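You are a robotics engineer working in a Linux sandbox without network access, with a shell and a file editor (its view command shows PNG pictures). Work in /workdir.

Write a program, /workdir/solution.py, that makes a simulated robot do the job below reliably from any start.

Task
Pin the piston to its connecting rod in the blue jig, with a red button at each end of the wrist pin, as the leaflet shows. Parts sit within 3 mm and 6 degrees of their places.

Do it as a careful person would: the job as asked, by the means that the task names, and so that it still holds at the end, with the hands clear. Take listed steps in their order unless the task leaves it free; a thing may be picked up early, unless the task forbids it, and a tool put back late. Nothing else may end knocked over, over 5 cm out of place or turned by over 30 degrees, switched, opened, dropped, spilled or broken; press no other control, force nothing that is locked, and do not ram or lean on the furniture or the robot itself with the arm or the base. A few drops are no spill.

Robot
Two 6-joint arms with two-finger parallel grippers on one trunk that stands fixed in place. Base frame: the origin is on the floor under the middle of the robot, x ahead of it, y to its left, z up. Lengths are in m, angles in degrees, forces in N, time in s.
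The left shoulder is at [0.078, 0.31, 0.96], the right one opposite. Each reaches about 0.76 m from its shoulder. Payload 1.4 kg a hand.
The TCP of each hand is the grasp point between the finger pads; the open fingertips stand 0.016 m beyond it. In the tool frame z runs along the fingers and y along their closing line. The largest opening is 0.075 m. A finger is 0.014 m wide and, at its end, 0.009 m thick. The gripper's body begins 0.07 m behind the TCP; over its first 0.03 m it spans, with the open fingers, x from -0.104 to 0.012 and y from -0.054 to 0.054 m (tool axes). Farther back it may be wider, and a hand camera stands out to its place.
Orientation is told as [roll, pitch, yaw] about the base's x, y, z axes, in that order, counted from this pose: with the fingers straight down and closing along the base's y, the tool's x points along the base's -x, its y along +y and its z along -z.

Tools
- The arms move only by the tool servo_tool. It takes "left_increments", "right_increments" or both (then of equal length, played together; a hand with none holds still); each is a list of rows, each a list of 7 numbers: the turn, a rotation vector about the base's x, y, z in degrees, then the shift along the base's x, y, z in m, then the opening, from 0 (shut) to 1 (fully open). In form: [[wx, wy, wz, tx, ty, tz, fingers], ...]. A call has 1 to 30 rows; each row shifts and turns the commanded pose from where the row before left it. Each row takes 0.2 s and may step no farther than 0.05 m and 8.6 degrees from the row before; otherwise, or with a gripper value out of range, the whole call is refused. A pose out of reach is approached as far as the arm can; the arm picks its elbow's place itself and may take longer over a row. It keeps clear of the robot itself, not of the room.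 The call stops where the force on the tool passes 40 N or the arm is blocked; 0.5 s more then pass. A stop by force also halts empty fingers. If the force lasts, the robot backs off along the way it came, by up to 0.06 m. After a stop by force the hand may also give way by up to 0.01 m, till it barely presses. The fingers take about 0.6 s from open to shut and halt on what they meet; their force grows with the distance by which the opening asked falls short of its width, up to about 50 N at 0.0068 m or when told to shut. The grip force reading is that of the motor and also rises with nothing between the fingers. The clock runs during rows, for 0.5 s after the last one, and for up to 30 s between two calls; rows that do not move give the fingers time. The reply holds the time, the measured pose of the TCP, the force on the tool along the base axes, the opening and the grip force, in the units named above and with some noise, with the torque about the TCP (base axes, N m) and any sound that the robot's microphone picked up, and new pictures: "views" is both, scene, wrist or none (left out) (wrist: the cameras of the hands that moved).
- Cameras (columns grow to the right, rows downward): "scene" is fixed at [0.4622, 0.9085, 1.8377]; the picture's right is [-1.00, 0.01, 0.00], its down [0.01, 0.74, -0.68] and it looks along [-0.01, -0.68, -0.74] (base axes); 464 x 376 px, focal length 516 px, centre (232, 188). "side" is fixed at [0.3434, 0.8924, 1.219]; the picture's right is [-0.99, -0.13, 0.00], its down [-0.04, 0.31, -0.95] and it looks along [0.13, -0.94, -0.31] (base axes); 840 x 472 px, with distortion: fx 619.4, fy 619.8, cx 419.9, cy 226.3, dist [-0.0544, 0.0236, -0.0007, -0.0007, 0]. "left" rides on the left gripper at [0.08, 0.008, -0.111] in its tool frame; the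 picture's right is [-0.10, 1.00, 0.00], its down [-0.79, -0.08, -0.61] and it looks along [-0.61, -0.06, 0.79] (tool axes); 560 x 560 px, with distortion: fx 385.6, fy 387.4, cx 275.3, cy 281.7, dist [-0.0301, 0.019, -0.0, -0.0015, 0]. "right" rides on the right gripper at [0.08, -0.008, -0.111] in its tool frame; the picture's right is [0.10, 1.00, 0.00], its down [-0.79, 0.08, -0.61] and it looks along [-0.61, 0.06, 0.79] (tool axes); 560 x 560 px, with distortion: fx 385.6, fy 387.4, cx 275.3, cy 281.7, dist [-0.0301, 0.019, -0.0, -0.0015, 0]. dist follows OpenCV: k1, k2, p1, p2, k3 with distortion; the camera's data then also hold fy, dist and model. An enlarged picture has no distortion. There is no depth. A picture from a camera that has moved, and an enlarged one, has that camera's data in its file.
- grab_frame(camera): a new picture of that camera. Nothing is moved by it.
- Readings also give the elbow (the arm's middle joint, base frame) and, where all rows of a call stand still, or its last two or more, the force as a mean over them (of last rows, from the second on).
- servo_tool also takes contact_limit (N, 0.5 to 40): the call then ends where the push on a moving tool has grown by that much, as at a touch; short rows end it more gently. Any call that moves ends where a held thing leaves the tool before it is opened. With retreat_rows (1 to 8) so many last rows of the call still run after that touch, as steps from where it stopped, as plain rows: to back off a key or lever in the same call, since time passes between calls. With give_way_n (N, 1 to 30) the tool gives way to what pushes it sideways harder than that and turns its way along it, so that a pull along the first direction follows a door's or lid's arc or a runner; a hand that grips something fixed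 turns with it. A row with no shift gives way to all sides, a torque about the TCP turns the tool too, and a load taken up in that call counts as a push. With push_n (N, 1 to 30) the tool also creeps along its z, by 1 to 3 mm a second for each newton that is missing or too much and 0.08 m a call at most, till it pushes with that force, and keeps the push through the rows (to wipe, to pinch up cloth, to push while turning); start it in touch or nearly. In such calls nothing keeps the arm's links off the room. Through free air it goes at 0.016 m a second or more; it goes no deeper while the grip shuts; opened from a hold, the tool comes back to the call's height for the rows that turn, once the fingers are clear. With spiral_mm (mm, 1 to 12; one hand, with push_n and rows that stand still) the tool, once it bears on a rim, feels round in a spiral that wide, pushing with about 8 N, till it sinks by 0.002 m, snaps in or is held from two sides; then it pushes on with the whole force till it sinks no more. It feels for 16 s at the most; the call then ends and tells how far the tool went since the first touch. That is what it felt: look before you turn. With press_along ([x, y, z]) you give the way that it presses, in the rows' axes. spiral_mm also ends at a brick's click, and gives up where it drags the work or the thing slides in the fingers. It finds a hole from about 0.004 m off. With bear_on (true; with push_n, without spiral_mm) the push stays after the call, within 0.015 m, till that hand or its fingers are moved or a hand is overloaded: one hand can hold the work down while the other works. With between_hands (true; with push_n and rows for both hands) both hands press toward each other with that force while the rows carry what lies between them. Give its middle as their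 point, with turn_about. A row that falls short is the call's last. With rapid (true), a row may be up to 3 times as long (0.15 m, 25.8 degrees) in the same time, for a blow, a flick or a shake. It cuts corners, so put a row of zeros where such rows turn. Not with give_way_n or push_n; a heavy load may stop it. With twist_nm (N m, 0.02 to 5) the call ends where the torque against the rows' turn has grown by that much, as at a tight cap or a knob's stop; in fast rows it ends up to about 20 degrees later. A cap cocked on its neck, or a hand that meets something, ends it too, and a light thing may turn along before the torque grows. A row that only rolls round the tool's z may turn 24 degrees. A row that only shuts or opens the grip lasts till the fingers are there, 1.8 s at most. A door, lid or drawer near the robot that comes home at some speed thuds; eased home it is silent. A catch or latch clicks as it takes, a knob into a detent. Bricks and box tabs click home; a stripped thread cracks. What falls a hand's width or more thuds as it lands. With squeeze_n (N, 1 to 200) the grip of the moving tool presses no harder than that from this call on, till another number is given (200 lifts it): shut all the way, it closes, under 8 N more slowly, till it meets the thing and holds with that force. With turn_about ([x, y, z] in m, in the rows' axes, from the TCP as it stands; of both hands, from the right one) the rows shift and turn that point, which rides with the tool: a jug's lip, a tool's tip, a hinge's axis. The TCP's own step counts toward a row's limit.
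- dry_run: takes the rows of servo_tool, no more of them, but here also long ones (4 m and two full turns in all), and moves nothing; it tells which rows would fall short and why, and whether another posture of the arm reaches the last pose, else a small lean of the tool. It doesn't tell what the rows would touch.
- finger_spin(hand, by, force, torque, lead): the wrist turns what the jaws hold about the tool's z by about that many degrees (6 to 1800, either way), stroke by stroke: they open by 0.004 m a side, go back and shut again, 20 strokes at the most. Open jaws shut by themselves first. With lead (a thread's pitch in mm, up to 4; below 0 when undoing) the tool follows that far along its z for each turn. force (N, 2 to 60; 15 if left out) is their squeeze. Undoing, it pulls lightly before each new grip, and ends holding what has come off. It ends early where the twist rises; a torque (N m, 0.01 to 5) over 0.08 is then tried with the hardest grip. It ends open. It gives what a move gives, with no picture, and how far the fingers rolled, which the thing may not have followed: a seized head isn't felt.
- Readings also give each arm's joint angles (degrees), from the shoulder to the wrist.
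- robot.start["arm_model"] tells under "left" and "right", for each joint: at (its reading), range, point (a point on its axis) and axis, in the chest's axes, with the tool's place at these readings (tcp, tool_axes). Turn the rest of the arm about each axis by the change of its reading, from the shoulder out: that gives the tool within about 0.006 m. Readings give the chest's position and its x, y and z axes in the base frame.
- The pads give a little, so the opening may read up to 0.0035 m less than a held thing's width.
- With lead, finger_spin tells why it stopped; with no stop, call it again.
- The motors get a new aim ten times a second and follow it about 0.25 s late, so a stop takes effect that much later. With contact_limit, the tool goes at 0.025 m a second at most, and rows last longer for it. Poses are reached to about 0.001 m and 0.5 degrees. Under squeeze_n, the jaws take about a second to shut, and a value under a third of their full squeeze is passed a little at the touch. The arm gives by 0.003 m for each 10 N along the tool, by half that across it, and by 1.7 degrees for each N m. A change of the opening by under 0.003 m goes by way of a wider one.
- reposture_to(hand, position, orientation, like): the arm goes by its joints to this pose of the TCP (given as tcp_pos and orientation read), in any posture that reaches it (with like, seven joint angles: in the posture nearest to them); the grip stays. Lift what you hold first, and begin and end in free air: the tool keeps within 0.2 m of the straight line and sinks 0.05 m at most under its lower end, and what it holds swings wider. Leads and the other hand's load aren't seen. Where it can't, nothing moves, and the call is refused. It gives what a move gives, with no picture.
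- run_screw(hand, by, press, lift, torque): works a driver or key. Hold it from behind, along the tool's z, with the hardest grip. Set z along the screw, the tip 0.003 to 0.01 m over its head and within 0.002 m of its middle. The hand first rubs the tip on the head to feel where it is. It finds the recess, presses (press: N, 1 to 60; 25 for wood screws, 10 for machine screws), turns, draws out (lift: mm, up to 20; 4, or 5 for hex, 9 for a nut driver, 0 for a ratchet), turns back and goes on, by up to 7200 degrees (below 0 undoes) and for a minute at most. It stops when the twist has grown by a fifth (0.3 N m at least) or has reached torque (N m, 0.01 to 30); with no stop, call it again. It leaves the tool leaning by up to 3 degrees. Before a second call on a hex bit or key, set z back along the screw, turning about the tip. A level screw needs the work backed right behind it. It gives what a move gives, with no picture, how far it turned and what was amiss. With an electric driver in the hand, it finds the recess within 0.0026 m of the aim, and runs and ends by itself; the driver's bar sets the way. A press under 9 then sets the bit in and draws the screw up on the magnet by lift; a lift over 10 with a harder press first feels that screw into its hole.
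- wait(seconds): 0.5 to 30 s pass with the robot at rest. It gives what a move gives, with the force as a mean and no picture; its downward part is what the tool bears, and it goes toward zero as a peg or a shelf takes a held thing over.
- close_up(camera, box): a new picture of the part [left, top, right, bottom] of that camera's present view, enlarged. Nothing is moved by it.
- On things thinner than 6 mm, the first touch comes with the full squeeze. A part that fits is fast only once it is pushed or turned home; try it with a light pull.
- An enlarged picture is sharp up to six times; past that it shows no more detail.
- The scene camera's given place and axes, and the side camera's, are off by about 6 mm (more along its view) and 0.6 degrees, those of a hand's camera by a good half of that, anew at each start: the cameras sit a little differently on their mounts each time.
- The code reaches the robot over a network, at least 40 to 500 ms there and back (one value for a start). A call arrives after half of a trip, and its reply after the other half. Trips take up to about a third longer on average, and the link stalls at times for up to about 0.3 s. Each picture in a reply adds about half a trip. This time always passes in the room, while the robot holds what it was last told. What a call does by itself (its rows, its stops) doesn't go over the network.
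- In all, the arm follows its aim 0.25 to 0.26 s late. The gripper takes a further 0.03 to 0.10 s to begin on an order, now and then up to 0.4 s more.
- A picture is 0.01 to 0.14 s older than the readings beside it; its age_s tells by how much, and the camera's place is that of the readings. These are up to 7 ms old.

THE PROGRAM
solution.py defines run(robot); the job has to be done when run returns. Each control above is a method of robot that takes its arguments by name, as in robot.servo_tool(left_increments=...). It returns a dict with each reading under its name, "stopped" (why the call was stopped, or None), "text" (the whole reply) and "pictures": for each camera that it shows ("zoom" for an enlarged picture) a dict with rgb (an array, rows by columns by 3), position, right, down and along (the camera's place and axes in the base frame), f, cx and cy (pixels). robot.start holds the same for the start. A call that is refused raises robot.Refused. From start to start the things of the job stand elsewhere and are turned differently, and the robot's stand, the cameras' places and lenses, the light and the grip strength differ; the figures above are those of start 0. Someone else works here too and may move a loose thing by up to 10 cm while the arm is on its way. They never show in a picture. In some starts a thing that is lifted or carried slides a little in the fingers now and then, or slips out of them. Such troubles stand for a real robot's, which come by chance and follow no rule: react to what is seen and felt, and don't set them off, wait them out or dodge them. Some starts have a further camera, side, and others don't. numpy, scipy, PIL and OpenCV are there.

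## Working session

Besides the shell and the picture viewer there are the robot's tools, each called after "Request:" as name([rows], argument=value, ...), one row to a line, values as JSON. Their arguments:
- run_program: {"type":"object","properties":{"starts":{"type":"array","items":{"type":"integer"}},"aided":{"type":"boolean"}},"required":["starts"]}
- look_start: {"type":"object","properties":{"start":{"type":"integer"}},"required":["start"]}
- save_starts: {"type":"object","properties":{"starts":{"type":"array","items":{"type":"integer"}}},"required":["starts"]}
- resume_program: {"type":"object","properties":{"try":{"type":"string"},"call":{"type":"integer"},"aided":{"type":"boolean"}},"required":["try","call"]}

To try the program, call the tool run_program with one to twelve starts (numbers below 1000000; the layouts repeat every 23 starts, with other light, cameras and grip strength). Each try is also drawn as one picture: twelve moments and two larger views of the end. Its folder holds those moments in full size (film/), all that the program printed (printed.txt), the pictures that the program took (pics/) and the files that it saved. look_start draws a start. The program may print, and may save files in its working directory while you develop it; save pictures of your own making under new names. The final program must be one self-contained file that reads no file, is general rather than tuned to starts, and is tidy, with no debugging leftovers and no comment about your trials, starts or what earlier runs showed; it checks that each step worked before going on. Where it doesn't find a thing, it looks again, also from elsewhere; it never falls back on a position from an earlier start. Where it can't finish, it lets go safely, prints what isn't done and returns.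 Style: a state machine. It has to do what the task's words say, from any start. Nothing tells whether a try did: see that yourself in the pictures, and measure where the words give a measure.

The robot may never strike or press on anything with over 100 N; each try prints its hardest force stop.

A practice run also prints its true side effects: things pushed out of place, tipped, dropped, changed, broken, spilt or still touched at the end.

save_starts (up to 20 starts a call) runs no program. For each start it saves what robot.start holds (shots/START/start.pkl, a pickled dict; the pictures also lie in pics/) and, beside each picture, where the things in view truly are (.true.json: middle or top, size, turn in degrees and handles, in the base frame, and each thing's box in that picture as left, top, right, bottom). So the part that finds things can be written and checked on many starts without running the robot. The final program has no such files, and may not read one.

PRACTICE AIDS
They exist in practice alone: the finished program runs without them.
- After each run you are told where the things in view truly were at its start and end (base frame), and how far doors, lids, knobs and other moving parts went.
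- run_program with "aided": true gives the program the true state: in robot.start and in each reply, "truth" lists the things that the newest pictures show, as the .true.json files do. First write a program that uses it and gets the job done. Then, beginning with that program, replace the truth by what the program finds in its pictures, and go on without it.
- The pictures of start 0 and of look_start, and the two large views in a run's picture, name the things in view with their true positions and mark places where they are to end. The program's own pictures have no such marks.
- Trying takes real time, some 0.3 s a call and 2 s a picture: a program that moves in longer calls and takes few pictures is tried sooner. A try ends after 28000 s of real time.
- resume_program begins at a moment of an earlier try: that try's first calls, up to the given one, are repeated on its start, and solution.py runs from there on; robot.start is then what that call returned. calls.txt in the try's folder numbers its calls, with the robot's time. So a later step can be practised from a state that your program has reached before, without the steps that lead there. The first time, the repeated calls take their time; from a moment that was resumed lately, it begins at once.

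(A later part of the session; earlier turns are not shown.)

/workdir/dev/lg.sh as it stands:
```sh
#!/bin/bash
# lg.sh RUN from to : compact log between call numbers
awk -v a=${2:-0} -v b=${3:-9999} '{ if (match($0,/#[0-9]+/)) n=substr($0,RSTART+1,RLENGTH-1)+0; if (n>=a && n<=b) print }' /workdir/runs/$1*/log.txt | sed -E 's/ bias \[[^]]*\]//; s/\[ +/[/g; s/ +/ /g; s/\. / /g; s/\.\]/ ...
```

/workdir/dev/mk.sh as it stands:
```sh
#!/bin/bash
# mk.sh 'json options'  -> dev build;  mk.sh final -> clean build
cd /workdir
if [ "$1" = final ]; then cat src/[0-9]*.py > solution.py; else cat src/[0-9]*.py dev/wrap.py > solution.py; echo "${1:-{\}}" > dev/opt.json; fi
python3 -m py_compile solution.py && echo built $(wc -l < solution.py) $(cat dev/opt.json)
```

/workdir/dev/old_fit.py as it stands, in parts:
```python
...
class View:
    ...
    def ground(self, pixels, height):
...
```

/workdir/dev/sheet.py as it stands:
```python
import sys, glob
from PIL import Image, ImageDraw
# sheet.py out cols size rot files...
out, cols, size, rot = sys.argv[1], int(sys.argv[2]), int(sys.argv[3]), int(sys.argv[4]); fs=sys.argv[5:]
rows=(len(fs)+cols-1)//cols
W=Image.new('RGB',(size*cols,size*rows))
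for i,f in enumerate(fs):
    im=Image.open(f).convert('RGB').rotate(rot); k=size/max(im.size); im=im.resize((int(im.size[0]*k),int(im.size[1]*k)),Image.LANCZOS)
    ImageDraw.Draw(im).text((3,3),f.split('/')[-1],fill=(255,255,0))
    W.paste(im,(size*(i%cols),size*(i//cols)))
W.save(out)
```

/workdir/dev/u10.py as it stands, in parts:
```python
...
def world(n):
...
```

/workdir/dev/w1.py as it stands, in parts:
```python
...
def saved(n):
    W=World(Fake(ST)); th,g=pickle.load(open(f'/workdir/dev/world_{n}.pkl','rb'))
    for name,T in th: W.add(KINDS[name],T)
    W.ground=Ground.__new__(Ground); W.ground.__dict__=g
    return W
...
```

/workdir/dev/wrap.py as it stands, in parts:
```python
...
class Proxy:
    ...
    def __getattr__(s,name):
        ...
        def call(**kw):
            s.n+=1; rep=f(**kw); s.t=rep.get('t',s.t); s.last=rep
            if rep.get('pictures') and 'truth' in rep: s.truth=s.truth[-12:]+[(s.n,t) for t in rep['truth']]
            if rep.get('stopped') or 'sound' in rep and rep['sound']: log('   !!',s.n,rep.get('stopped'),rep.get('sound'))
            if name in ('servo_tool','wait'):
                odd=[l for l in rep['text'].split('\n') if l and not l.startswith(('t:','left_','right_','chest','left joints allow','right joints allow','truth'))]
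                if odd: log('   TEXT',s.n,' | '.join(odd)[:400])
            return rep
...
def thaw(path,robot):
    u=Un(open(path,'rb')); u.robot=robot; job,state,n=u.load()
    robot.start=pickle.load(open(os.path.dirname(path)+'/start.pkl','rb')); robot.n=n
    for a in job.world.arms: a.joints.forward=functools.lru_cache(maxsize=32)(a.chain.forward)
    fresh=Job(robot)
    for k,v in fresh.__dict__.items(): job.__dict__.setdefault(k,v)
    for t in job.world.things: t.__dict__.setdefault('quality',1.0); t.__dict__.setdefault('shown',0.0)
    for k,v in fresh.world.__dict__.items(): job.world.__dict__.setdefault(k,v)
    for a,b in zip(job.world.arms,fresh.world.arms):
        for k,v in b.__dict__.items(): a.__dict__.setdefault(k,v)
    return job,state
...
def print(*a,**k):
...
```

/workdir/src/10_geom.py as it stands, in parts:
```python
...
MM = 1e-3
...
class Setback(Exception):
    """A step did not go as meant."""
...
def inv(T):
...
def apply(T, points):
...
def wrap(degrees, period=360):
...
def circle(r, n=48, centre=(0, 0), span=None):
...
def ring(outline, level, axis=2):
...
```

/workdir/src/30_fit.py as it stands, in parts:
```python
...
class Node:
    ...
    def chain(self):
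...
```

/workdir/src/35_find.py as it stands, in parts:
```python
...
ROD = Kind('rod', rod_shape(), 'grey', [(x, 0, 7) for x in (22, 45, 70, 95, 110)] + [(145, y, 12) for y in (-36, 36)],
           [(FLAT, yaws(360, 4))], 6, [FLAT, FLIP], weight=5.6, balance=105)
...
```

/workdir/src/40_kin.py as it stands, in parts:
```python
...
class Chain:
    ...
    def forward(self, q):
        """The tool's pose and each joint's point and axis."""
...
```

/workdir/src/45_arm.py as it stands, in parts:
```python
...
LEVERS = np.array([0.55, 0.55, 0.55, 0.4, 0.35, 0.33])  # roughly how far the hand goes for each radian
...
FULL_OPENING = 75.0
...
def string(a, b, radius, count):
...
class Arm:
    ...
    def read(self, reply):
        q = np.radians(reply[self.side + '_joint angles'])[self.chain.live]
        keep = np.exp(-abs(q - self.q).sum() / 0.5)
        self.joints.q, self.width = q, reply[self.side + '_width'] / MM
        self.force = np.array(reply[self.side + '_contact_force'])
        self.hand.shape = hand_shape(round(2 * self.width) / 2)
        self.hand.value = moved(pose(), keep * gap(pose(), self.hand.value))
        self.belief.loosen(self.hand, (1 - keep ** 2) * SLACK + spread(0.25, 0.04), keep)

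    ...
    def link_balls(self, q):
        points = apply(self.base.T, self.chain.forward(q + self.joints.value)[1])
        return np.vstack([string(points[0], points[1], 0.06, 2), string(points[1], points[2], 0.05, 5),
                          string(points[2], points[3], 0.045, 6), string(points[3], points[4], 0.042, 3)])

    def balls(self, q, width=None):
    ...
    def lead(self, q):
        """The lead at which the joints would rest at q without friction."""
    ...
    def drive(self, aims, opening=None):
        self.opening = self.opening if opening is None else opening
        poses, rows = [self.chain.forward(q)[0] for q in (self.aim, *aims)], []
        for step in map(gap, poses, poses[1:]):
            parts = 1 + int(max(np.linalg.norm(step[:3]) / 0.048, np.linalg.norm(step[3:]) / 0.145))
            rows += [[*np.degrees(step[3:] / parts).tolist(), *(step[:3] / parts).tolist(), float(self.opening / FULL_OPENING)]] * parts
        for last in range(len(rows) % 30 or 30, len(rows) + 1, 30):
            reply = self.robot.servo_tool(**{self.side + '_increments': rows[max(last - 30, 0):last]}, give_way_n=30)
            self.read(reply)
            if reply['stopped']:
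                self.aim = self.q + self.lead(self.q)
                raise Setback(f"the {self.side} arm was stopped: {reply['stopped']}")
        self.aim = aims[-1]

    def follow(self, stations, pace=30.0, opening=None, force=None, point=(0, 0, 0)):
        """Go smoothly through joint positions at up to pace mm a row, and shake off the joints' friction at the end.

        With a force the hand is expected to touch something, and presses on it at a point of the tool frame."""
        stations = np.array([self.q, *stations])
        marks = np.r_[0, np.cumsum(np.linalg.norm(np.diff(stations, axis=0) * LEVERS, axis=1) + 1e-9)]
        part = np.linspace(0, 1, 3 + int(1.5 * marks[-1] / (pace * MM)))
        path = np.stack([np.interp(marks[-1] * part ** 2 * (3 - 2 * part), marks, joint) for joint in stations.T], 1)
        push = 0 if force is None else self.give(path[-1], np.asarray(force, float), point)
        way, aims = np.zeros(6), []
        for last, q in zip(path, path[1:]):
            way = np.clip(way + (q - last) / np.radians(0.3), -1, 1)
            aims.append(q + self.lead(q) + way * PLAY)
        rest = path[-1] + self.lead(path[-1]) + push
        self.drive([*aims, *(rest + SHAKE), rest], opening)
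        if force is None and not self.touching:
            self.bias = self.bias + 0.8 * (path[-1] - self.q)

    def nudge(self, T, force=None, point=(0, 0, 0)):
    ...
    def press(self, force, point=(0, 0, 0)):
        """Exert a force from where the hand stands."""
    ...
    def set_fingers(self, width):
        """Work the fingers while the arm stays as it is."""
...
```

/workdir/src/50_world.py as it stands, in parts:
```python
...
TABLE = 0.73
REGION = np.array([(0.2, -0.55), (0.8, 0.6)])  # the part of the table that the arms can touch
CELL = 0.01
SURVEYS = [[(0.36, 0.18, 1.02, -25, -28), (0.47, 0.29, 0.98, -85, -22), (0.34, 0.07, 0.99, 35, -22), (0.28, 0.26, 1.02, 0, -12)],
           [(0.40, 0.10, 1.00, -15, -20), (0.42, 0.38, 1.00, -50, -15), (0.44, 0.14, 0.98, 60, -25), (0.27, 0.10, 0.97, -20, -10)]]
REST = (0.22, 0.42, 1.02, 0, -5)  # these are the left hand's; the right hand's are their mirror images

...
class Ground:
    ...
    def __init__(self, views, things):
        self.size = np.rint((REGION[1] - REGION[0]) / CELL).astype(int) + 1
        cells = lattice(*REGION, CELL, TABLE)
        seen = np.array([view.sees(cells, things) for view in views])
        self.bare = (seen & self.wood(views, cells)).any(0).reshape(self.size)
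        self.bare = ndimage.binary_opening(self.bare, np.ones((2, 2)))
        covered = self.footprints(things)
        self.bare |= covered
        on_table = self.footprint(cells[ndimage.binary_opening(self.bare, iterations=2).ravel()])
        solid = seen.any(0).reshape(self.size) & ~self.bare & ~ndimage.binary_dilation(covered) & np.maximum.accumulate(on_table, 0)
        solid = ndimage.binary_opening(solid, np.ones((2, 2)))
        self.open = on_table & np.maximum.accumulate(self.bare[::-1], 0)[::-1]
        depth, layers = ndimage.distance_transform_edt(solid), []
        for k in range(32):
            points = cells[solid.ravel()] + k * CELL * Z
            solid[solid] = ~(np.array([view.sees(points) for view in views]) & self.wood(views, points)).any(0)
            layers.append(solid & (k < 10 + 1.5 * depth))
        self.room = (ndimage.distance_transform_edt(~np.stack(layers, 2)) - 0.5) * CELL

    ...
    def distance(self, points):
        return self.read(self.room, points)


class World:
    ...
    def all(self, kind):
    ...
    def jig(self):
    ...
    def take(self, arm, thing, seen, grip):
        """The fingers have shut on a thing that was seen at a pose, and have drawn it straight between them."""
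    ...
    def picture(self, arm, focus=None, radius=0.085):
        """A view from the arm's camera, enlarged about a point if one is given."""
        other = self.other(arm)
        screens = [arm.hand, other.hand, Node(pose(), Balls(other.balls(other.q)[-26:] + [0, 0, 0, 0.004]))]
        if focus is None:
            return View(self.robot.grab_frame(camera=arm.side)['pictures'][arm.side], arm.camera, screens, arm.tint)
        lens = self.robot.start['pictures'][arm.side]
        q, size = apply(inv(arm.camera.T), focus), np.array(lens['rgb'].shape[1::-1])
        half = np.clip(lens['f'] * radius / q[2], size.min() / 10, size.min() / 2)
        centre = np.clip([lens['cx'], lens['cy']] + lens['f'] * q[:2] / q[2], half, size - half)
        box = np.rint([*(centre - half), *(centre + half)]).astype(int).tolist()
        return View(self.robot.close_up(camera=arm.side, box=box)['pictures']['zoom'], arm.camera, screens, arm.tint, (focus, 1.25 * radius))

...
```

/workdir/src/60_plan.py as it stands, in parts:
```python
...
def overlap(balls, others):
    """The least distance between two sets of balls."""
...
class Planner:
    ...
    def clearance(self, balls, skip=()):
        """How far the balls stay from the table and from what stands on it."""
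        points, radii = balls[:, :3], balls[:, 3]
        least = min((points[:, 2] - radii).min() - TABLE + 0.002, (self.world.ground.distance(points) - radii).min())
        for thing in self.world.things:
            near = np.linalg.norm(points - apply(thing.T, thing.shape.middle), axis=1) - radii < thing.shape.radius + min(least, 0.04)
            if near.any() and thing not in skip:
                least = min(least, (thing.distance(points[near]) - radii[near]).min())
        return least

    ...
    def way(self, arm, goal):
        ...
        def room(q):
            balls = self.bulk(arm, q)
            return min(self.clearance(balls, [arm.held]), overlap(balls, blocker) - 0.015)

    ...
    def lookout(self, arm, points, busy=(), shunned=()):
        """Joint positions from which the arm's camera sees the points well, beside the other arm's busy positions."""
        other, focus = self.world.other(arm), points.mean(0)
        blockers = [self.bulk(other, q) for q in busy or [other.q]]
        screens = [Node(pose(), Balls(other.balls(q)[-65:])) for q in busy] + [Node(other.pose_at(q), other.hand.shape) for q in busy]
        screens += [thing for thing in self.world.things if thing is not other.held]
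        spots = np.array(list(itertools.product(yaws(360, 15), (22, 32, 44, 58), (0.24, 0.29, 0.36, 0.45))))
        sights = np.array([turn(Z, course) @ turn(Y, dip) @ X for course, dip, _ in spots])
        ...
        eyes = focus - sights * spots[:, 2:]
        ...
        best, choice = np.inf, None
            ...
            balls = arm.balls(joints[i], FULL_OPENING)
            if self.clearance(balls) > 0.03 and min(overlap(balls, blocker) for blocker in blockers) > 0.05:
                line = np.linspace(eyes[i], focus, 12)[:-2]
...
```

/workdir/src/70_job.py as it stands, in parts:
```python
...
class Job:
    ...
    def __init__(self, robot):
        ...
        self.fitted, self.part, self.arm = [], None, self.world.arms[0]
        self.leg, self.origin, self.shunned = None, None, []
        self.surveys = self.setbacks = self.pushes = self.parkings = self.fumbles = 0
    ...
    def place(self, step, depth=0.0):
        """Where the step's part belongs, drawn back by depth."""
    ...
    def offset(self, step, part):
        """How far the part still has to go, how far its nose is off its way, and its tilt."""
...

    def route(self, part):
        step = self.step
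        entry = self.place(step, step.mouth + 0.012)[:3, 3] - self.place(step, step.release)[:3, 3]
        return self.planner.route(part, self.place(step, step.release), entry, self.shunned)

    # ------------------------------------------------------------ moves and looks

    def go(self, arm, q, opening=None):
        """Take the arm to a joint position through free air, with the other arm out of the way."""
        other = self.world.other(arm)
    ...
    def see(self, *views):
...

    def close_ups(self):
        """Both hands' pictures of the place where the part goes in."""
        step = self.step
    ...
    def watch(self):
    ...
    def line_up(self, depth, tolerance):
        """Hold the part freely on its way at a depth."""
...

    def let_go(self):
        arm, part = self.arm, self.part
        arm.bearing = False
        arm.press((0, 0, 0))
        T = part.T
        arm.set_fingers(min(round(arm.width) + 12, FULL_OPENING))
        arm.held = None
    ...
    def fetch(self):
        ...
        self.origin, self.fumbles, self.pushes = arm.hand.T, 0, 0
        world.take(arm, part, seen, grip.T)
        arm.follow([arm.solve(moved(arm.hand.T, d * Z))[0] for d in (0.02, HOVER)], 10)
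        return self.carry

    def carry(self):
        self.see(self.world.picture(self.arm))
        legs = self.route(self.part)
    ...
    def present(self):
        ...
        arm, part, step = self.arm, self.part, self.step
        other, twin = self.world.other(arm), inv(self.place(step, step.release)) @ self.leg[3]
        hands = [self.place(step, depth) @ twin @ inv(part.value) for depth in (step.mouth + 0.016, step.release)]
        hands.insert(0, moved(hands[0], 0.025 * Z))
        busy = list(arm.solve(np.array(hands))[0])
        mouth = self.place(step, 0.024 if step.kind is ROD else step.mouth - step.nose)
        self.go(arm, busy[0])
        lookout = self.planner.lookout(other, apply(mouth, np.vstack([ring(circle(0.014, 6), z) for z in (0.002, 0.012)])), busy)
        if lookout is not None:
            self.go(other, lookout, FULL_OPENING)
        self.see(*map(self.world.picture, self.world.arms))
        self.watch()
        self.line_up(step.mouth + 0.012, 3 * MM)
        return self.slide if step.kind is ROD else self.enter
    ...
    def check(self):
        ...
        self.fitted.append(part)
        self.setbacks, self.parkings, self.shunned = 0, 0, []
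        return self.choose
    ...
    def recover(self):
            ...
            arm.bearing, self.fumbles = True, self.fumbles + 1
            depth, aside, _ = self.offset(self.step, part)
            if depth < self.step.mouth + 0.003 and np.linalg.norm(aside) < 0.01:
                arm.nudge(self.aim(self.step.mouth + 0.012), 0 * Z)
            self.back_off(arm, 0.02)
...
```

```bash
cd /workdir && python3 - <<'E'
def sub(p,*pairs):
    s=open(p).read()
    for a,b in zip(pairs[::2],pairs[1::2]):
        assert a in s,(p,a)
        s=s.replace(a,b)
    open(p,'w').write(s)
open('dev/ed.py','w').write('''def sub(p,*pairs):
    p='/workdir/'+p; s=open(p).read()
    for a,b in zip(pairs[::2],pairs[1::2]):
        assert a in s,(p,a)
        s=s.replace(a,b)
    open(p,'w').write(s)
''')
sub('src/45_arm.py',"""        return np.vstack([string(points[0], points[1], 0.06, 2), string(points[1], points[2], 0.05, 5),
                          string(points[2], points[3], 0.045, 6), string(points[3], points[4], 0.042, 3)])
""","""        return np.vstack([string(points[1], points[2], 0.05, 5)[1:], string(points[2], points[3], 0.045, 6), string(points[3], points[4], 0.042, 3)])
""","""            if reply['stopped']:
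                self.aim = self.q + self.lead(self.q)
                raise Setback(f"the {self.side} arm was stopped: {reply['stopped']}")
""","""            if reply['stopped'] or 'out of reach' in reply['text']:
                self.aim = self.q + self.lead(self.q)
                raise Setback(f"the {self.side} arm was stopped: {reply['stopped'] or 'out of reach'}")
""")
sub('src/50_world.py',"other.balls(other.q)[-26:]","other.balls(other.q)[-23:]",
"CELL = 0.01\n","PLINTH = (0.16, 0.93)  # front and top of the plate on which the arms stand\nCELL = 0.01\n")
sub('src/60_plan.py',"""        least = min((points[:, 2] - radii).min() - TABLE + 0.002, (self.world.ground.distance(points) - radii).min())
""","""        room = np.min([points[:, 2] - TABLE + 0.002, self.world.ground.distance(points), (points[:, ::2] - PLINTH).max(1)], 0)
        least = (room - radii).min()
""","overlap(balls, blocker) - 0.015)","overlap(balls, blocker) - 0.035)","for blocker in blockers) > 0.05:","for blocker in blockers) > 0.09:","other.balls(q)[-65:]","other.balls(q)[-62:]")
sub('src/70_job.py',"""        arm.bearing = False
        arm.press((0, 0, 0))
        T = part.T
""","""        self.rest_part()
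        T = part.T
""","""    def let_go(self):
""","""    def rest_part(self):
        \"\"\"Leave the part's weight to what lies under it.\"\"\"
        self.arm.bearing = False
        self.arm.set_fingers(0)

    def let_go(self):
""","""        step = self.step
        self.line_up(step.mouth + 0.005, 1.1 * MM)
        for depth in (0.026, 0.012):
            self.line_up(depth, 3 * MM)
        self.line_up(0, 0.9 * MM)
        self.let_go()
        return self.check
""","""        self.line_up(self.step.mouth + 0.005, 1.1 * MM)
        for depth in (0.026, 0.012):
            self.line_up(depth, 3 * MM)
        return self.centre

    def centre(self):
        \"\"\"Lay the rod down with its eye in line with the piston's bore.\"\"\"
        for _ in range(4):
            self.arm.bearing = True
            self.line_up(0, 1.1 * MM)
            self.rest_part()
            depth, aside, _ = self.watch()
            if np.hypot(depth, aside[1]) < 1.2 * MM:
                break
        self.let_go()
        return self.check
""","""        world.take(arm, part, seen, grip.T)
""","""        world.take(arm, part, seen, grip.T)
        if part.kind is ROD and self.inserted():
            self.post_lookout([arm.q])
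            self.watch()
            return self.centre
""","""    def route(self, part):
""","""    def inserted(self):
        depth, aside, _ = self.offset(self.step, self.part)
        return depth < self.step.mouth + 0.003 and np.linalg.norm(aside) < 0.01

    def route(self, part):
""","""            depth, aside, _ = self.offset(self.step, part)
            if depth < self.step.mouth + 0.003 and np.linalg.norm(aside) < 0.01:
""","""            if self.inserted():
""","""        other, twin = self.world.other(arm), inv(self.place(step, step.release)) @ self.leg[3]
""","""        twin = inv(self.place(step, step.release)) @ self.leg[3]
""","""        mouth = self.place(step, 0.024 if step.kind is ROD else step.mouth - step.nose)
        self.go(arm, busy[0])
        lookout = self.planner.lookout(other, apply(mouth, np.vstack([ring(circle(0.014, 6), z) for z in (0.002, 0.012)])), busy)
        if lookout is not None:
            self.go(other, lookout, FULL_OPENING)
        self.see(*map(self.world.picture, self.world.arms))
        self.watch()
""","""        self.go(arm, busy[0])
        self.post_lookout(busy)
        self.watch()
""","""    def close_ups(self):
""","""    def post_lookout(self, busy):
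        \"\"\"Have the other hand's camera watch the place where the part goes in, each time from a new side.\"\"\"
        step, other = self.step, self.world.other(self.arm)
        mouth = self.place(step, 0.024 if step.kind is ROD else step.mouth - step.nose)
        points = apply(mouth, np.vstack([ring(circle(0.014, 6), z) for z in (0.002, 0.012)]))
        lookout = self.planner.lookout(other, points, busy, self.lookouts[-2:])
        if lookout is not None:
            self.go(other, lookout, FULL_OPENING)
            self.lookouts.append(other.camera.p)
        self.see(*map(self.world.picture, self.world.arms))

    def close_ups(self):
""","self.leg, self.origin, self.shunned = None, None, []","self.leg, self.origin, self.shunned, self.lookouts = None, None, [], []",
"self.setbacks, self.parkings, self.shunned = 0, 0, []","self.setbacks, self.parkings, self.shunned, self.lookouts = 0, 0, [], []")
E
dev/mk.sh '{"resume":"/workdir/runs/026_start99/cp_230.pkl","setbacks":3}'
```

```text
built 2034 {"resume":"/workdir/runs/026_start99/cp_230.pkl","setbacks":3}
```

Request:
resume_program(try="026_start99", call=230, aided=true)

```text
start 99: the program ran to its end; ended at 1023 s after 78 calls; force stops 0; side effects: wrist pin is still touched; picture: runs/030_start99/film.png
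truly, at the start (base frame, m): red pin button middle [0.461, 0.208, 0.741], turned -95.0 degrees; forged piston middle [0.518, 0.348, 0.78], turned -2.0 degrees; bushed connecting rod middle [0.369, -0.091, 0.742], turned -16.0 degrees; steel wrist pin middle [0.331, 0.1, 0.761], turned -19.0 degrees; red pin button middle [0.464, 0.044, 0.739], turned -80.0 degrees; scrap tray middle [0.425, 0.53, 0.744], turned -90.0 degrees
truly, at the end (base frame, m): red pin button middle [0.461, 0.208, 0.741], turned -95.0 degrees; forged piston middle [0.565, 0.184, 0.795], turned -89.0 degrees; bushed connecting rod middle [0.565, 0.093, 0.794], turned -90.0 degrees; steel wrist pin middle [0.565, 0.177, 0.918], turned 72.0 degrees; piston leaflet middle [0.777, 0.019, 0.863], turned -105.0 degrees; scrap tray middle [0.425, 0.53, 0.744], turned -90.0 degrees; rusty gear middle [0.575, 0.57, 0.764], turned -90.0 degrees; gear carton middle [0.575, 0.57, 0.74], turned -90.0 degrees
Setback: the right arm was stopped: stopped in row 3 (right hand): the arm was blocked (forearm on something outside); the commanded pose is now the measured one.
Setback: the right arm was stopped: out of reach.
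Setback: the right arm was stopped: out of reach.
```

```bash
cd /workdir; dev/lg.sh 030_start99 0 900 | sed -E 's/ err \[.*//' | grep -v "^ look.*[0-9]$"
```

```text
== recover #230 t=0 cpu=1 step 2
 move #231 r want [-16 -0.4 31.1] left [1.3 0.3 -3.4] 0.3d F [-0.9 -0.6 0.4] w63.7
== choose #231 t=761 cpu=1 step 2
== fetch #231 t=761 cpu=1 step 2
 route 1.0s r w50 (0.51 0.04 lean 40 to 2)->(0.51 0.04 lean 40 to 2)
 way r 0.3s to (0.50 0.04 lean 40 to 2) n1 lack 13
 way l 0.1s to (0.22 0.42 lean 5 to -0) n1 lack 0
 move #233 l want [-259.1 217.7 83.5] left [0.4 -0.1 -0.8] 0.3d F [-0.2 -1 0.1] w74.5
 way r 0.3s to (0.50 0.04 lean 40 to 2) n3 lack 0
 move #235 r want [21.4 2.8 -28.2] left [3.3 2.8 1.6] 0.9d F [-0.8 -0.7 -0.8] w65.6
 move #237 r want [11.3 2.9 -28.4] left [0.4 0 1.1] 0.3d F [0.1 1.7 0 ] w65.6
 move #239 r want [4.7 0.9 -15.3] left [0.6 -0.1 1.7] 0.2d F [0.2 1.2 -0.8] w65.6
 move #241 r want [1.5 0.5 1.7] left [0.9 1.3 0.5] 0.2d F [1.3 1.2 -0.3] w65.6
 offset depth 2.9 (mouth 36) aside [0 3.2 -1.9] tilt 1.4
 way l 0.1s to (0.46 0.26 lean 26 to -45) n1 lack 0
 move #245 l want [237.3 -162.7 -35.5] left [0.4 0.6 0.2] 0.3d F [1.2 0.1 -0.5] w74.5
 offset depth 1.9 (mouth 36) aside [0 2.1 -0.7] tilt 1.3
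== centre #249 t=817 cpu=8 step 2
 move #250 r want [1.2 1 1.1] left [1.8 -0.6 -2.9] 0.4d F [-2.1 -1.5 -4.6] w51.7
 offset depth -0.3 (mouth 36) aside [0 -2.5 1.1] tilt 0.4
 move #253 r want [2.3 -0.1 -0.5] left [2.2 -0.3 1.2] 0.5d F [-2.9 -2.5 -5.6] w51.7
 offset depth -0.6 (mouth 36) aside [0 -2 0.1] tilt 0.4
 move #256 r want [1.6 -0.4 0.1] left [0.1 0.4 -1.1] 0.3d F [3.7 5.3 -6.6] w51.7
 offset depth -0.3 (mouth 36) aside [0 -1.1 -0.1] tilt 0.3
 move #259 r want [1.2 -0.3 0.2] left [1.7 -0.1 0.4] 0.4d F [-1.8 -2.6 -4.8] w51.7
 offset depth 0.2 (mouth 36) aside [0 -0.9 0.4] tilt 0.4
 offset depth 1.0 (mouth 36) aside [0 -1.6 -0.5] tilt 0.7
 move #265 r want [1.1 1.2 -0.2] left [-2 -0.4 -1.7] 0.4d F [-3.9 -3.5 -6.4] w51.7
 offset depth -0.4 (mouth 36) aside [0 -0.1 -0.4] tilt 0.2
 offset depth -0.2 (mouth 36) aside [0 0 -0.6] tilt 0.2
 move #273 r want [-16.6 -1 47.2] left [1 -0.1 -0.2] 0.8d F [3.8 4.5 -0.1] w63.8
== check #273 t=872 cpu=15 step 2
 offset depth -0.6 (mouth 36) aside [0 -0.1 -0.6] tilt 0.3
== choose #275 t=872 cpu=16 step 3
== fetch #275 t=872 cpu=16 step 3
 route 1.4s l w23 (0.32 0.11 lean 25 to -117)->(0.55 0.19 lean 25 to -41)
 way l 0.8s to (0.33 0.12 lean 25 to -117) n1 lack 43
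 way r 0.1s to (0.22 -0.42 lean 5 to -0) n1 lack 0
 TEXT 278 the right forearm leant on something, up to 23 N
 move #278 r want [-279.9 -458 168.5] left [-34.4 25.8 -19.4] 7.4d F [3.4 11.9 -1.9] w63.8
 way l 0.1s to (0.33 0.12 lean 25 to -117) n1 lack 0
 TEXT 279 the right forearm leant on something, up to 20 N
 TEXT 280 the right forearm leant on something, up to 21 N
 move #280 l want [-126.6 -141.1 -151 ] left [1 -0.4 1.1] 0.4d F [-0.2 0.1 0.3] w38.6
 TEXT 282 the right forearm leant on something, up to 22 N
 move #282 l want [-5.2 -7.1 -30.1] left [2 0.8 0 ] 0.1d F [-1.2 0.4 1.3] w38.6
 TEXT 284 the right forearm leant on something, up to 21 N
 move #284 l want [-1.6 -2 -16.8] left [1.1 0.3 -0.6] 0.4d F [-1.5 0.8 -0.1] w38.6
 TEXT 286 the right forearm leant on something, up to 20 N
 TEXT 287 the right forearm leant on something, up to 21 N
 move #287 l want [0 0 50] left [0.9 0.3 -1.3] 0.1d F [-1.6 -0.4 -0.9] w22.3
== carry #287 t=928 cpu=20 step 3
 route 0.5s l w22 (0.33 0.10 lean 25 to -115)->(0.55 0.19 lean 26 to -56)
== present #288 t=928 cpu=21 step 3
 way l 1.0s to (0.55 0.19 lean 26 to -56) n5 lack 0
 TEXT 289 the right forearm leant on something, up to 21 N
 TEXT 290 the right forearm leant on something, up to 21 N
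 TEXT 291 the right forearm leant on something, up to 21 N
 TEXT 292 the right forearm leant on something, up to 21 N
 TEXT 293 the right forearm leant on something, up to 22 N
 move #293 l want [225.1 87 109.6] left [0.8 1.2 -2.8] 0.4d F [0 0.8 -2 ] w22.3
 way r 0.1s to (0.45 0.02 lean 48 to 60) n1 lack 0
 !! 294 stopped in row 3 (right hand): the arm was blocked (forearm on something outside); the commanded pose is now the measured one None
 TEXT 294 the right forearm leant on something, up to 33 N | stops so far: 1 | stopped in row 3 (right hand): the arm was blocked (forearm on something outside); the comm
 move #294 r want [193 468.2 -65.1] left [203.3 464.8 -74.9] 70.2d F [1.5 0.3 1.7] w74.6
 >> Setback: the right arm was stopped: stopped in row 3 (right hand): the arm was blocked (forearm on something outside); the commanded pose is now the measured one.
== recover #294 t=966 cpu=22 step 3
 TEXT 295 stops so far: 1
 offset depth 124.5 (mouth 82) aside [1.2 -1.4 0 ] tilt 0.3
 TEXT 296 stops so far: 1
 move #296 l want [-2.5 3.7 19.5] left [2.8 -0.7 10.9] 1.7d F [-1 0.2 -2.4] w22.3
== carry #296 t=975 cpu=23 step 3
 route 0.6s l w22 (0.54 0.19 lean 25 to -58)->(0.55 0.19 lean 26 to -26)
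== present #297 t=975 cpu=24 step 3
 way l 0.9s to (0.55 0.19 lean 26 to -26) n5 lack 1
 TEXT 298 stops so far: 1
 TEXT 299 stops so far: 1
 TEXT 300 stops so far: 1
 TEXT 301 stops so far: 1
 TEXT 302 stops so far: 1
 move #302 l want [8.3 -4.7 -10.5] left [0.2 -1.6 -0.6] 0.7d F [-5.8 0.6 -4.3] w22.3
 way r 0.1s to (0.45 0.02 lean 48 to 60) n1 lack 0
 TEXT 303 right hand out of reach, approached as far as the arm can: row 1 (row 1: joint 4 at its end (1 is at the shoulder); short by 0.002 m and 0.0 degrees) | stops so
 move #303 r want [203.5 464.4 -75 ] left [203.8 464.3 -74.6] 70.1d F [0.7 0.3 1.4] w74.6
 >> Setback: the right arm was stopped: out of reach.
== recover #303 t=1008 cpu=25 step 3
 TEXT 304 stops so far: 1
 offset depth 124.6 (mouth 82) aside [-1.6 0.1 0 ] tilt 1.0
 TEXT 305 stops so far: 1
 move #305 l want [-4 2.1 19.5] left [0.6 -0.1 -1.2] 0.7d F [-1.4 0.4 -1.2] w22.3
== carry #305 t=1016 cpu=25 step 3
 route 0.5s l w22 (0.55 0.19 lean 26 to -29)->(0.55 0.19 lean 26 to -26)
== present #306 t=1016 cpu=26 step 3
 way l 0.0s to (0.55 0.19 lean 26 to -26) n1 lack 0
 TEXT 307 stops so far: 1
 move #307 l want [4.7 -4 -22.5] left [-0.6 0.3 -0.7] 0.2d F [4 -0.9 1.3] w22.3
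 way r 0.1s to (0.45 0.02 lean 48 to 60) n1 lack 0
 TEXT 308 right hand out of reach, approached as far as the arm can: row 1 (row 1: joint 4 at its end (1 is at the shoulder); short by 0.002 m and 0.0 degrees) | stops so
 move #308 r want [204 464.9 -74.6] left [204.3 464.8 -74.2] 70.1d F [0.6 0.7 -0.6] w74.6
 >> Setback: the right arm was stopped: out of reach.
== recover #308 t=1023 cpu=27 step 3
end 308 1023.3 26.611585113
```

```bash
cd /workdir && ls runs/030*/film; python3 - <<'E'
import json,numpy as np
for l in open('/workdir/runs/030_start99/moves.txt'):
    d=json.loads(l)
    if d[0]=='right': print(np.degrees(d[1]).round(1),np.degrees(d[2]).round(1))
E
python3 dev/sheet.py pics/a.png 2 800 0 $(ls runs/030*/film/* | tail -4)
```

```text
00_525s.png
01_553s.png
02_583s.png
03_651s.png
04_687s.png
05_728s.png
06_767s.png
07_810s.png
08_855s.png
09_958s.png
10_1011s.png
11_1023s.png
[ 47.7  35.3  93.7   6.6 128.7  30.8] [ 51.2  39.4  84.6  10.1 130.6  34. ]
[ 42.7  46.2  74.1  27.  117.5  33.1] [ 46.2  50.5  63.8  31.2 118.9  37.1]
[ 41.8  50.5  73.5  22.5 116.7  32.9] [ 45.3  54.3  64.   26.2 118.2  36.9]
[ 41.6  53.2  72.6  20.8 117.1  33.1] [ 45.1  56.9  62.9  24.9 118.4  37.1]
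[ 40.9  53.7  70.7  23.1 115.3  33.1] [ 44.5  57.6  60.5  27.4 116.5  37.1]
[ 40.8  53.2  70.7  23.3 114.3  32.1] [ 44.3  55.2  58.6  22.6 116.8  36.7]
[ 40.8  53.6  70.3  23.5 114.3  32. ] [ 44.2  55.6  58.   22.6 117.1  36.6]
[ 40.7  53.6  70.1  23.6 114.6  32.2] [ 44.2  55.7  57.9  22.5 117.5  36.5]
[ 40.7  53.6  70.1  23.7 114.5  32. ] [ 44.2  55.7  57.9  22.3 117.6  36.3]
[ 40.7  53.7  70.3  22.9 114.7  31.7] [ 44.3  55.8  58.3  21.8 117.9  36.2]
[ 42.3  47.3  71.1  29.  116.2  32.4] [ 45.8  51.7  60.8  32.8 117.5  36.3]
[-30.7  -5.5  95.   83.8  91.7 -36.5] [-29.2 -10.   95.9  86.1  89.9 -27.8]
[-30.   -3.8  91.7  89.6  93.  -38. ] [-26.5   0.6  81.3  93.4  94.5 -34.1]
[-30.   -3.9  91.9  89.5  93.  -38.1] [-26.5   0.5  81.5  93.3  94.5 -34.2]
[-30.   -3.9  92.   89.5  93.  -38.1] [-26.5   0.5  81.6  93.3  94.5 -34.2]
```

View /workdir/pics/a.png

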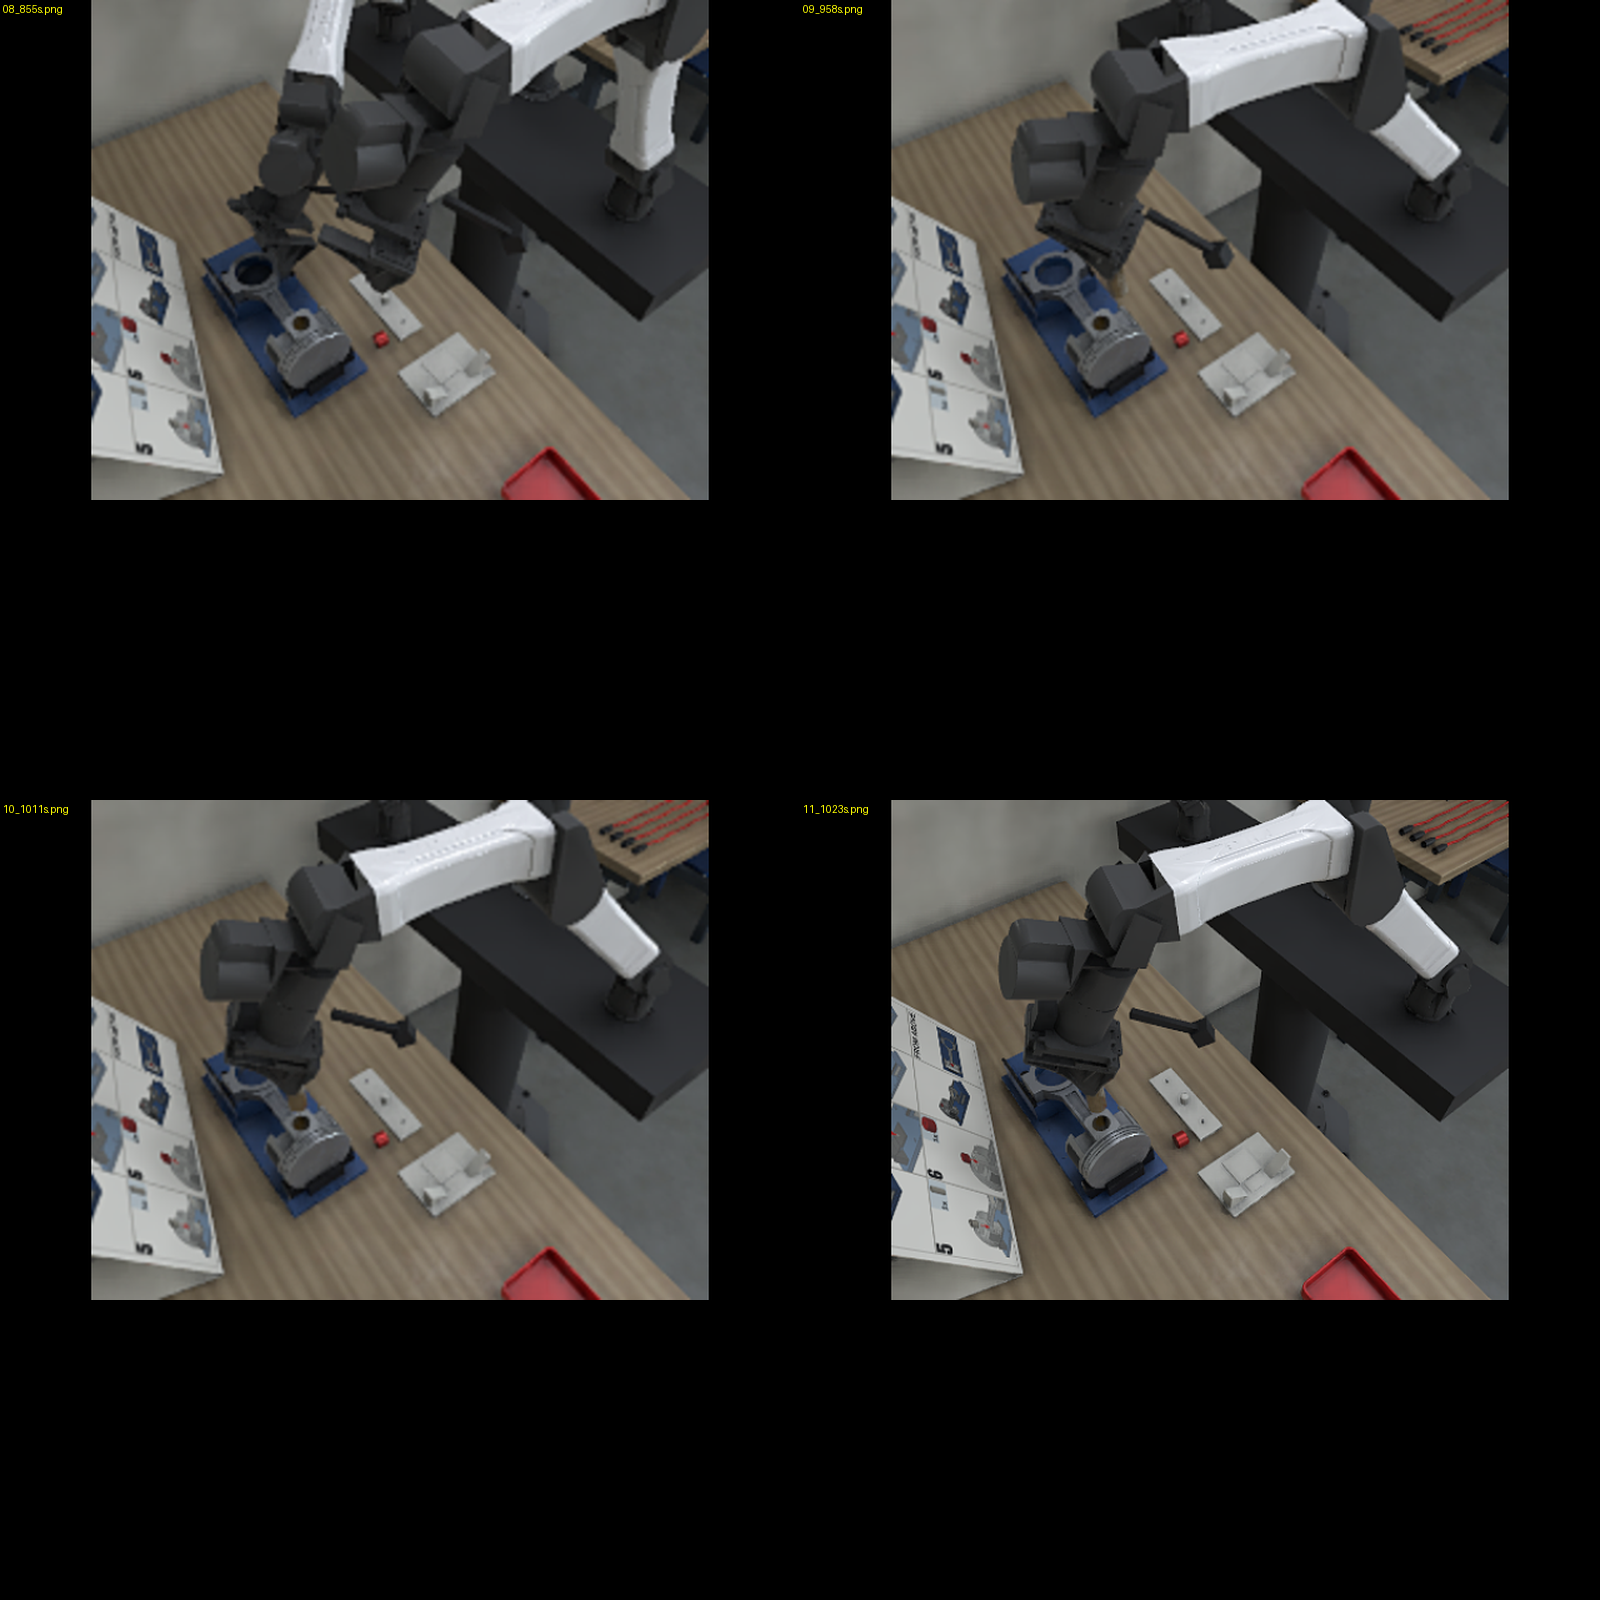

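```bash
cd /workdir && cat > dev/w4.py <<'E'
import sys; sys.argv=sys.argv[:1]
exec(open('/workdir/dev/w1.py').read())
ims=[]
for n in range(92,104):
    W=saved(n); G=W.ground; ys=REGION[0][1]+CELL*np.flatnonzero(G.bare[15:45].mean(0)>0.3); xs=REGION[0][0]+CELL*np.flatnonzero(G.bare[:,30:80].mean(1)>0.3)
    print(n,'y %.2f..%.2f x %.2f..%.2f'%(ys[0],ys[-1],xs[0],xs[-1]),'peg',W.jig.p[:2],'rod',W.all(ROD)[0].p[:2])
R=W.arms[1]; R.joints.value*=0
b=R.balls(np.radians([-30.7,-5.5,95,83.8,91.7,-36.5]),64); i=(b[:,1]-b[:,3]).argsort()[:3]; print(b[i],len(b)-i); print(b[-13:])
print(R.chain.points, np.degrees(R.chain.limits))
E
python3 dev/w4.py; python3 dev/sheet.py pics/a.png 4 420 0 shots/{0,1,3,7,9,12,16,19}/pics/000_scene.png
```

```text
92 y -0.55..0.60 x 0.31..0.76 peg [0.611 0.03 ] rod [ 0.574 -0.334]
93 y -0.54..0.60 x 0.32..0.80 peg [0.614 0.122] rod [ 0.603 -0.299]
94 y -0.55..0.60 x 0.32..0.73 peg [0.615 0.034] rod [ 0.483 -0.24 ]
95 y -0.55..0.60 x 0.27..0.71 peg [0.562 0.078] rod [ 0.35  -0.072]
96 y -0.55..0.60 x 0.30..0.73 peg [0.6   0.071] rod [ 0.502 -0.086]
97 y -0.55..0.60 x 0.27..0.70 peg [0.559 0.081] rod [ 0.368 -0.222]
98 y -0.55..0.59 x 0.28..0.80 peg [0.567 0.023] rod [ 0.424 -0.118]
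99 y -0.48..0.58 x 0.27..0.71 peg [0.558 0.179] rod [ 0.285 -0.065]
100 y -0.55..0.60 x 0.24..0.66 peg [0.52  0.073] rod [ 0.436 -0.082]
101 y -0.55..0.60 x 0.33..0.76 peg [0.622 0.026] rod [ 0.443 -0.176]
102 y -0.55..0.60 x 0.27..0.80 peg [0.565 0.021] rod [ 0.531 -0.273]
103 y -0.55..0.60 x 0.22..0.65 peg [0.506 0.071] rod [ 0.277 -0.305]
[[ 0.238 -0.5    1.093  0.   ]
 [ 0.238 -0.5    1.101  0.   ]
 [ 0.237 -0.499  1.108  0.   ]] [138 106  74]
[[ 0.071 -0.308  1.025  0.05 ]
 [ 0.066 -0.305  1.091  0.05 ]
 [ 0.06  -0.301  1.157  0.05 ]
 [ 0.055 -0.298  1.222  0.05 ]
 [ 0.055 -0.298  1.222  0.045]
 [ 0.097 -0.323  1.235  0.045]
 [ 0.139 -0.348  1.247  0.045]
 [ 0.181 -0.373  1.26   0.045]
 [ 0.223 -0.398  1.272  0.045]
 [ 0.265 -0.423  1.284  0.045]
 [ 0.265 -0.423  1.284  0.042]
 [ 0.269 -0.425  1.248  0.042]
 [ 0.273 -0.427  1.211  0.042]]
[[ 0.06  -0.301  0.919]
 [ 0.08  -0.301  0.96 ]
 [ 0.08  -0.301  1.224]
 [ 0.02  -0.301  1.469]
 [ 0.02  -0.301  1.542]
 [ 0.02  -0.301  1.542]] [[-148.  173.]
 [ -88.  118.]
 [   2.  175.]
 [ -88.   88.]
 [   2.  178.]
 [-118.  118.]]
```

View /workdir/pics/a.png

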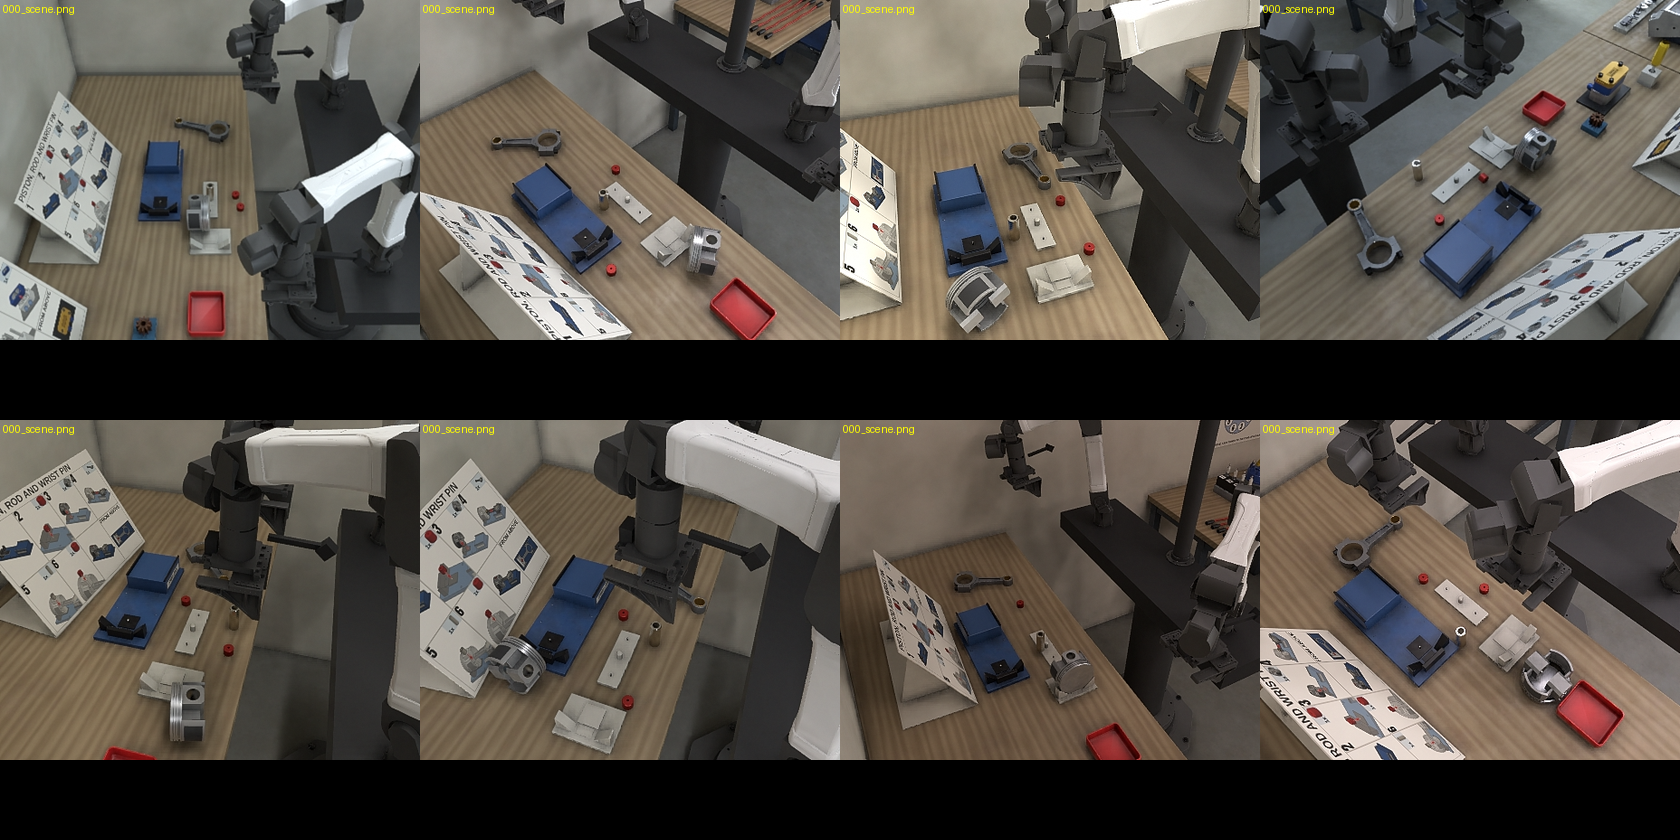

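```bash
cd /workdir && python3 - <<'E'
import sys; sys.path.insert(0,'dev'); from ed import sub
sub('src/45_arm.py',"""        poses, rows = [self.chain.forward(q)[0] for q in (self.aim, *aims)], []
""","""        aims = np.clip(aims, *(self.chain.limits + np.radians([0.5, -0.5])).T)
        poses, rows = [self.chain.forward(q)[0] for q in (self.aim, *aims)], []
""","""                self.aim = self.q + self.lead(self.q)
""","""                self.aim = self.q + (self.bias if reply['stopped'] else self.lead(self.q))
""","""        self.force = np.array(reply[self.side + '_contact_force'])
""","""        self.force = np.array(reply[self.side + '_contact_force'])
        self.leaning = any(self.side in line and 'leant' in line for line in reply.get('text', '').splitlines())
""","""        if force is None and not self.touching:
            self.bias = self.bias + 0.8 * (path[-1] - self.q)
""","""        miss = path[-1] - self.q
        if self.leaning or force is None and self.touching and np.linalg.norm(miss * LEVERS) > 0.025:
            self.drive(aims[len(aims) // 2:][::-1])
            raise Setback(f'the {self.side} arm has met something')
        if force is None and not self.touching:
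            excess = self.bias + 0.8 * miss
            self.bias = np.clip(excess, -0.008, 0.008)
            self.aim = self.aim - (excess - self.bias)
""")
sub('src/50_world.py',"REST = (0.22, 0.42, 1.02, 0, -5)","REST = (0.24, 0.33, 1.01, 0, -12)","(0.42, 0.38, 1.00, -50, -15)","(0.42, 0.33, 1.00, -50, -15)",
"""        self.room = (ndimage""","""        self.wall = REGION[0, 1] + CELL * ((self.bare.sum(0) > 5).argmax() - 0.5)
        self.room = (ndimage""",
"""        return self.read(self.room, points)
""","""        \"\"\"How far the points are from clutter, from the wall at the table's right end and from the plinth.\"\"\"
        return np.min([self.read(self.room, points), points[:, 1] - self.wall, (points[:, ::2] - PLINTH).max(1)], 0)
""")
sub('src/60_plan.py',"""        room = np.min([points[:, 2] - TABLE + 0.002, self.world.ground.distance(points), (points[:, ::2] - PLINTH).max(1)], 0)
        least = (room - radii).min()
""","""        least = (np.minimum(points[:, 2] - TABLE + 0.002, self.world.ground.distance(points)) - radii).min()
""")
sub('dev/wrap.py',"""    for k,v in fresh.world.__dict__""","""    if job.world.ground: job.world.ground.__dict__.setdefault('wall',REGION[0, 1] + CELL * ((job.world.ground.bare.sum(0) > 5).argmax() - 0.5))
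    for k,v in fresh.world.__dict__""","'left joints allow',","'left joints allow','stops so far',")
sub('dev/w1.py',"W.ground.__dict__=g","W.ground.__dict__=g; g.setdefault('wall',REGION[0, 1] + CELL * ((g['bare'].sum(0) > 5).argmax() - 0.5))")
E
dev/mk.sh '{"resume":"/workdir/runs/030_start99/cp_275.pkl","setbacks":3}'
```

```text
built 2044 {"resume":"/workdir/runs/030_start99/cp_275.pkl","setbacks":3}
```

Request:
resume_program(try="030_start99", call=275, aided=true)

```text
start 99: the program ran to its end; ended at 1683 s after 232 calls; force stops 0; side effects: new piston is still touched; pin button is still touched; picture: runs/031_start99/film.png
truly, at the start (base frame, m): red pin button middle [0.461, 0.208, 0.741], turned -95.0 degrees; forged piston middle [0.518, 0.348, 0.78], turned -2.0 degrees; bushed connecting rod middle [0.369, -0.091, 0.742], turned -16.0 degrees; steel wrist pin middle [0.331, 0.1, 0.761], turned -19.0 degrees; red pin button middle [0.464, 0.044, 0.739], turned -80.0 degrees; scrap tray middle [0.425, 0.53, 0.744], turned -90.0 degrees
truly, at the end (base frame, m): red pin button middle [0.566, 0.175, 0.849], turned 94.0 degrees; forged piston middle [0.565, 0.183, 0.795], turned -89.0 degrees; bushed connecting rod middle [0.566, 0.094, 0.794], turned -90.0 degrees; steel wrist pin middle [0.566, 0.175, 0.795], turned 69.0 degrees; piston leaflet middle [0.777, 0.019, 0.863], turned -105.0 degrees; scrap tray middle [0.425, 0.53, 0.744], turned -90.0 degrees; rusty gear middle [0.575, 0.57, 0.764], turned -90.0 degrees; gear carton middle [0.575, 0.57, 0.74], turned -90.0 degrees
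Setback: the button has moved.
Setback: the button is stuck.
Setback: the button is stuck.
```

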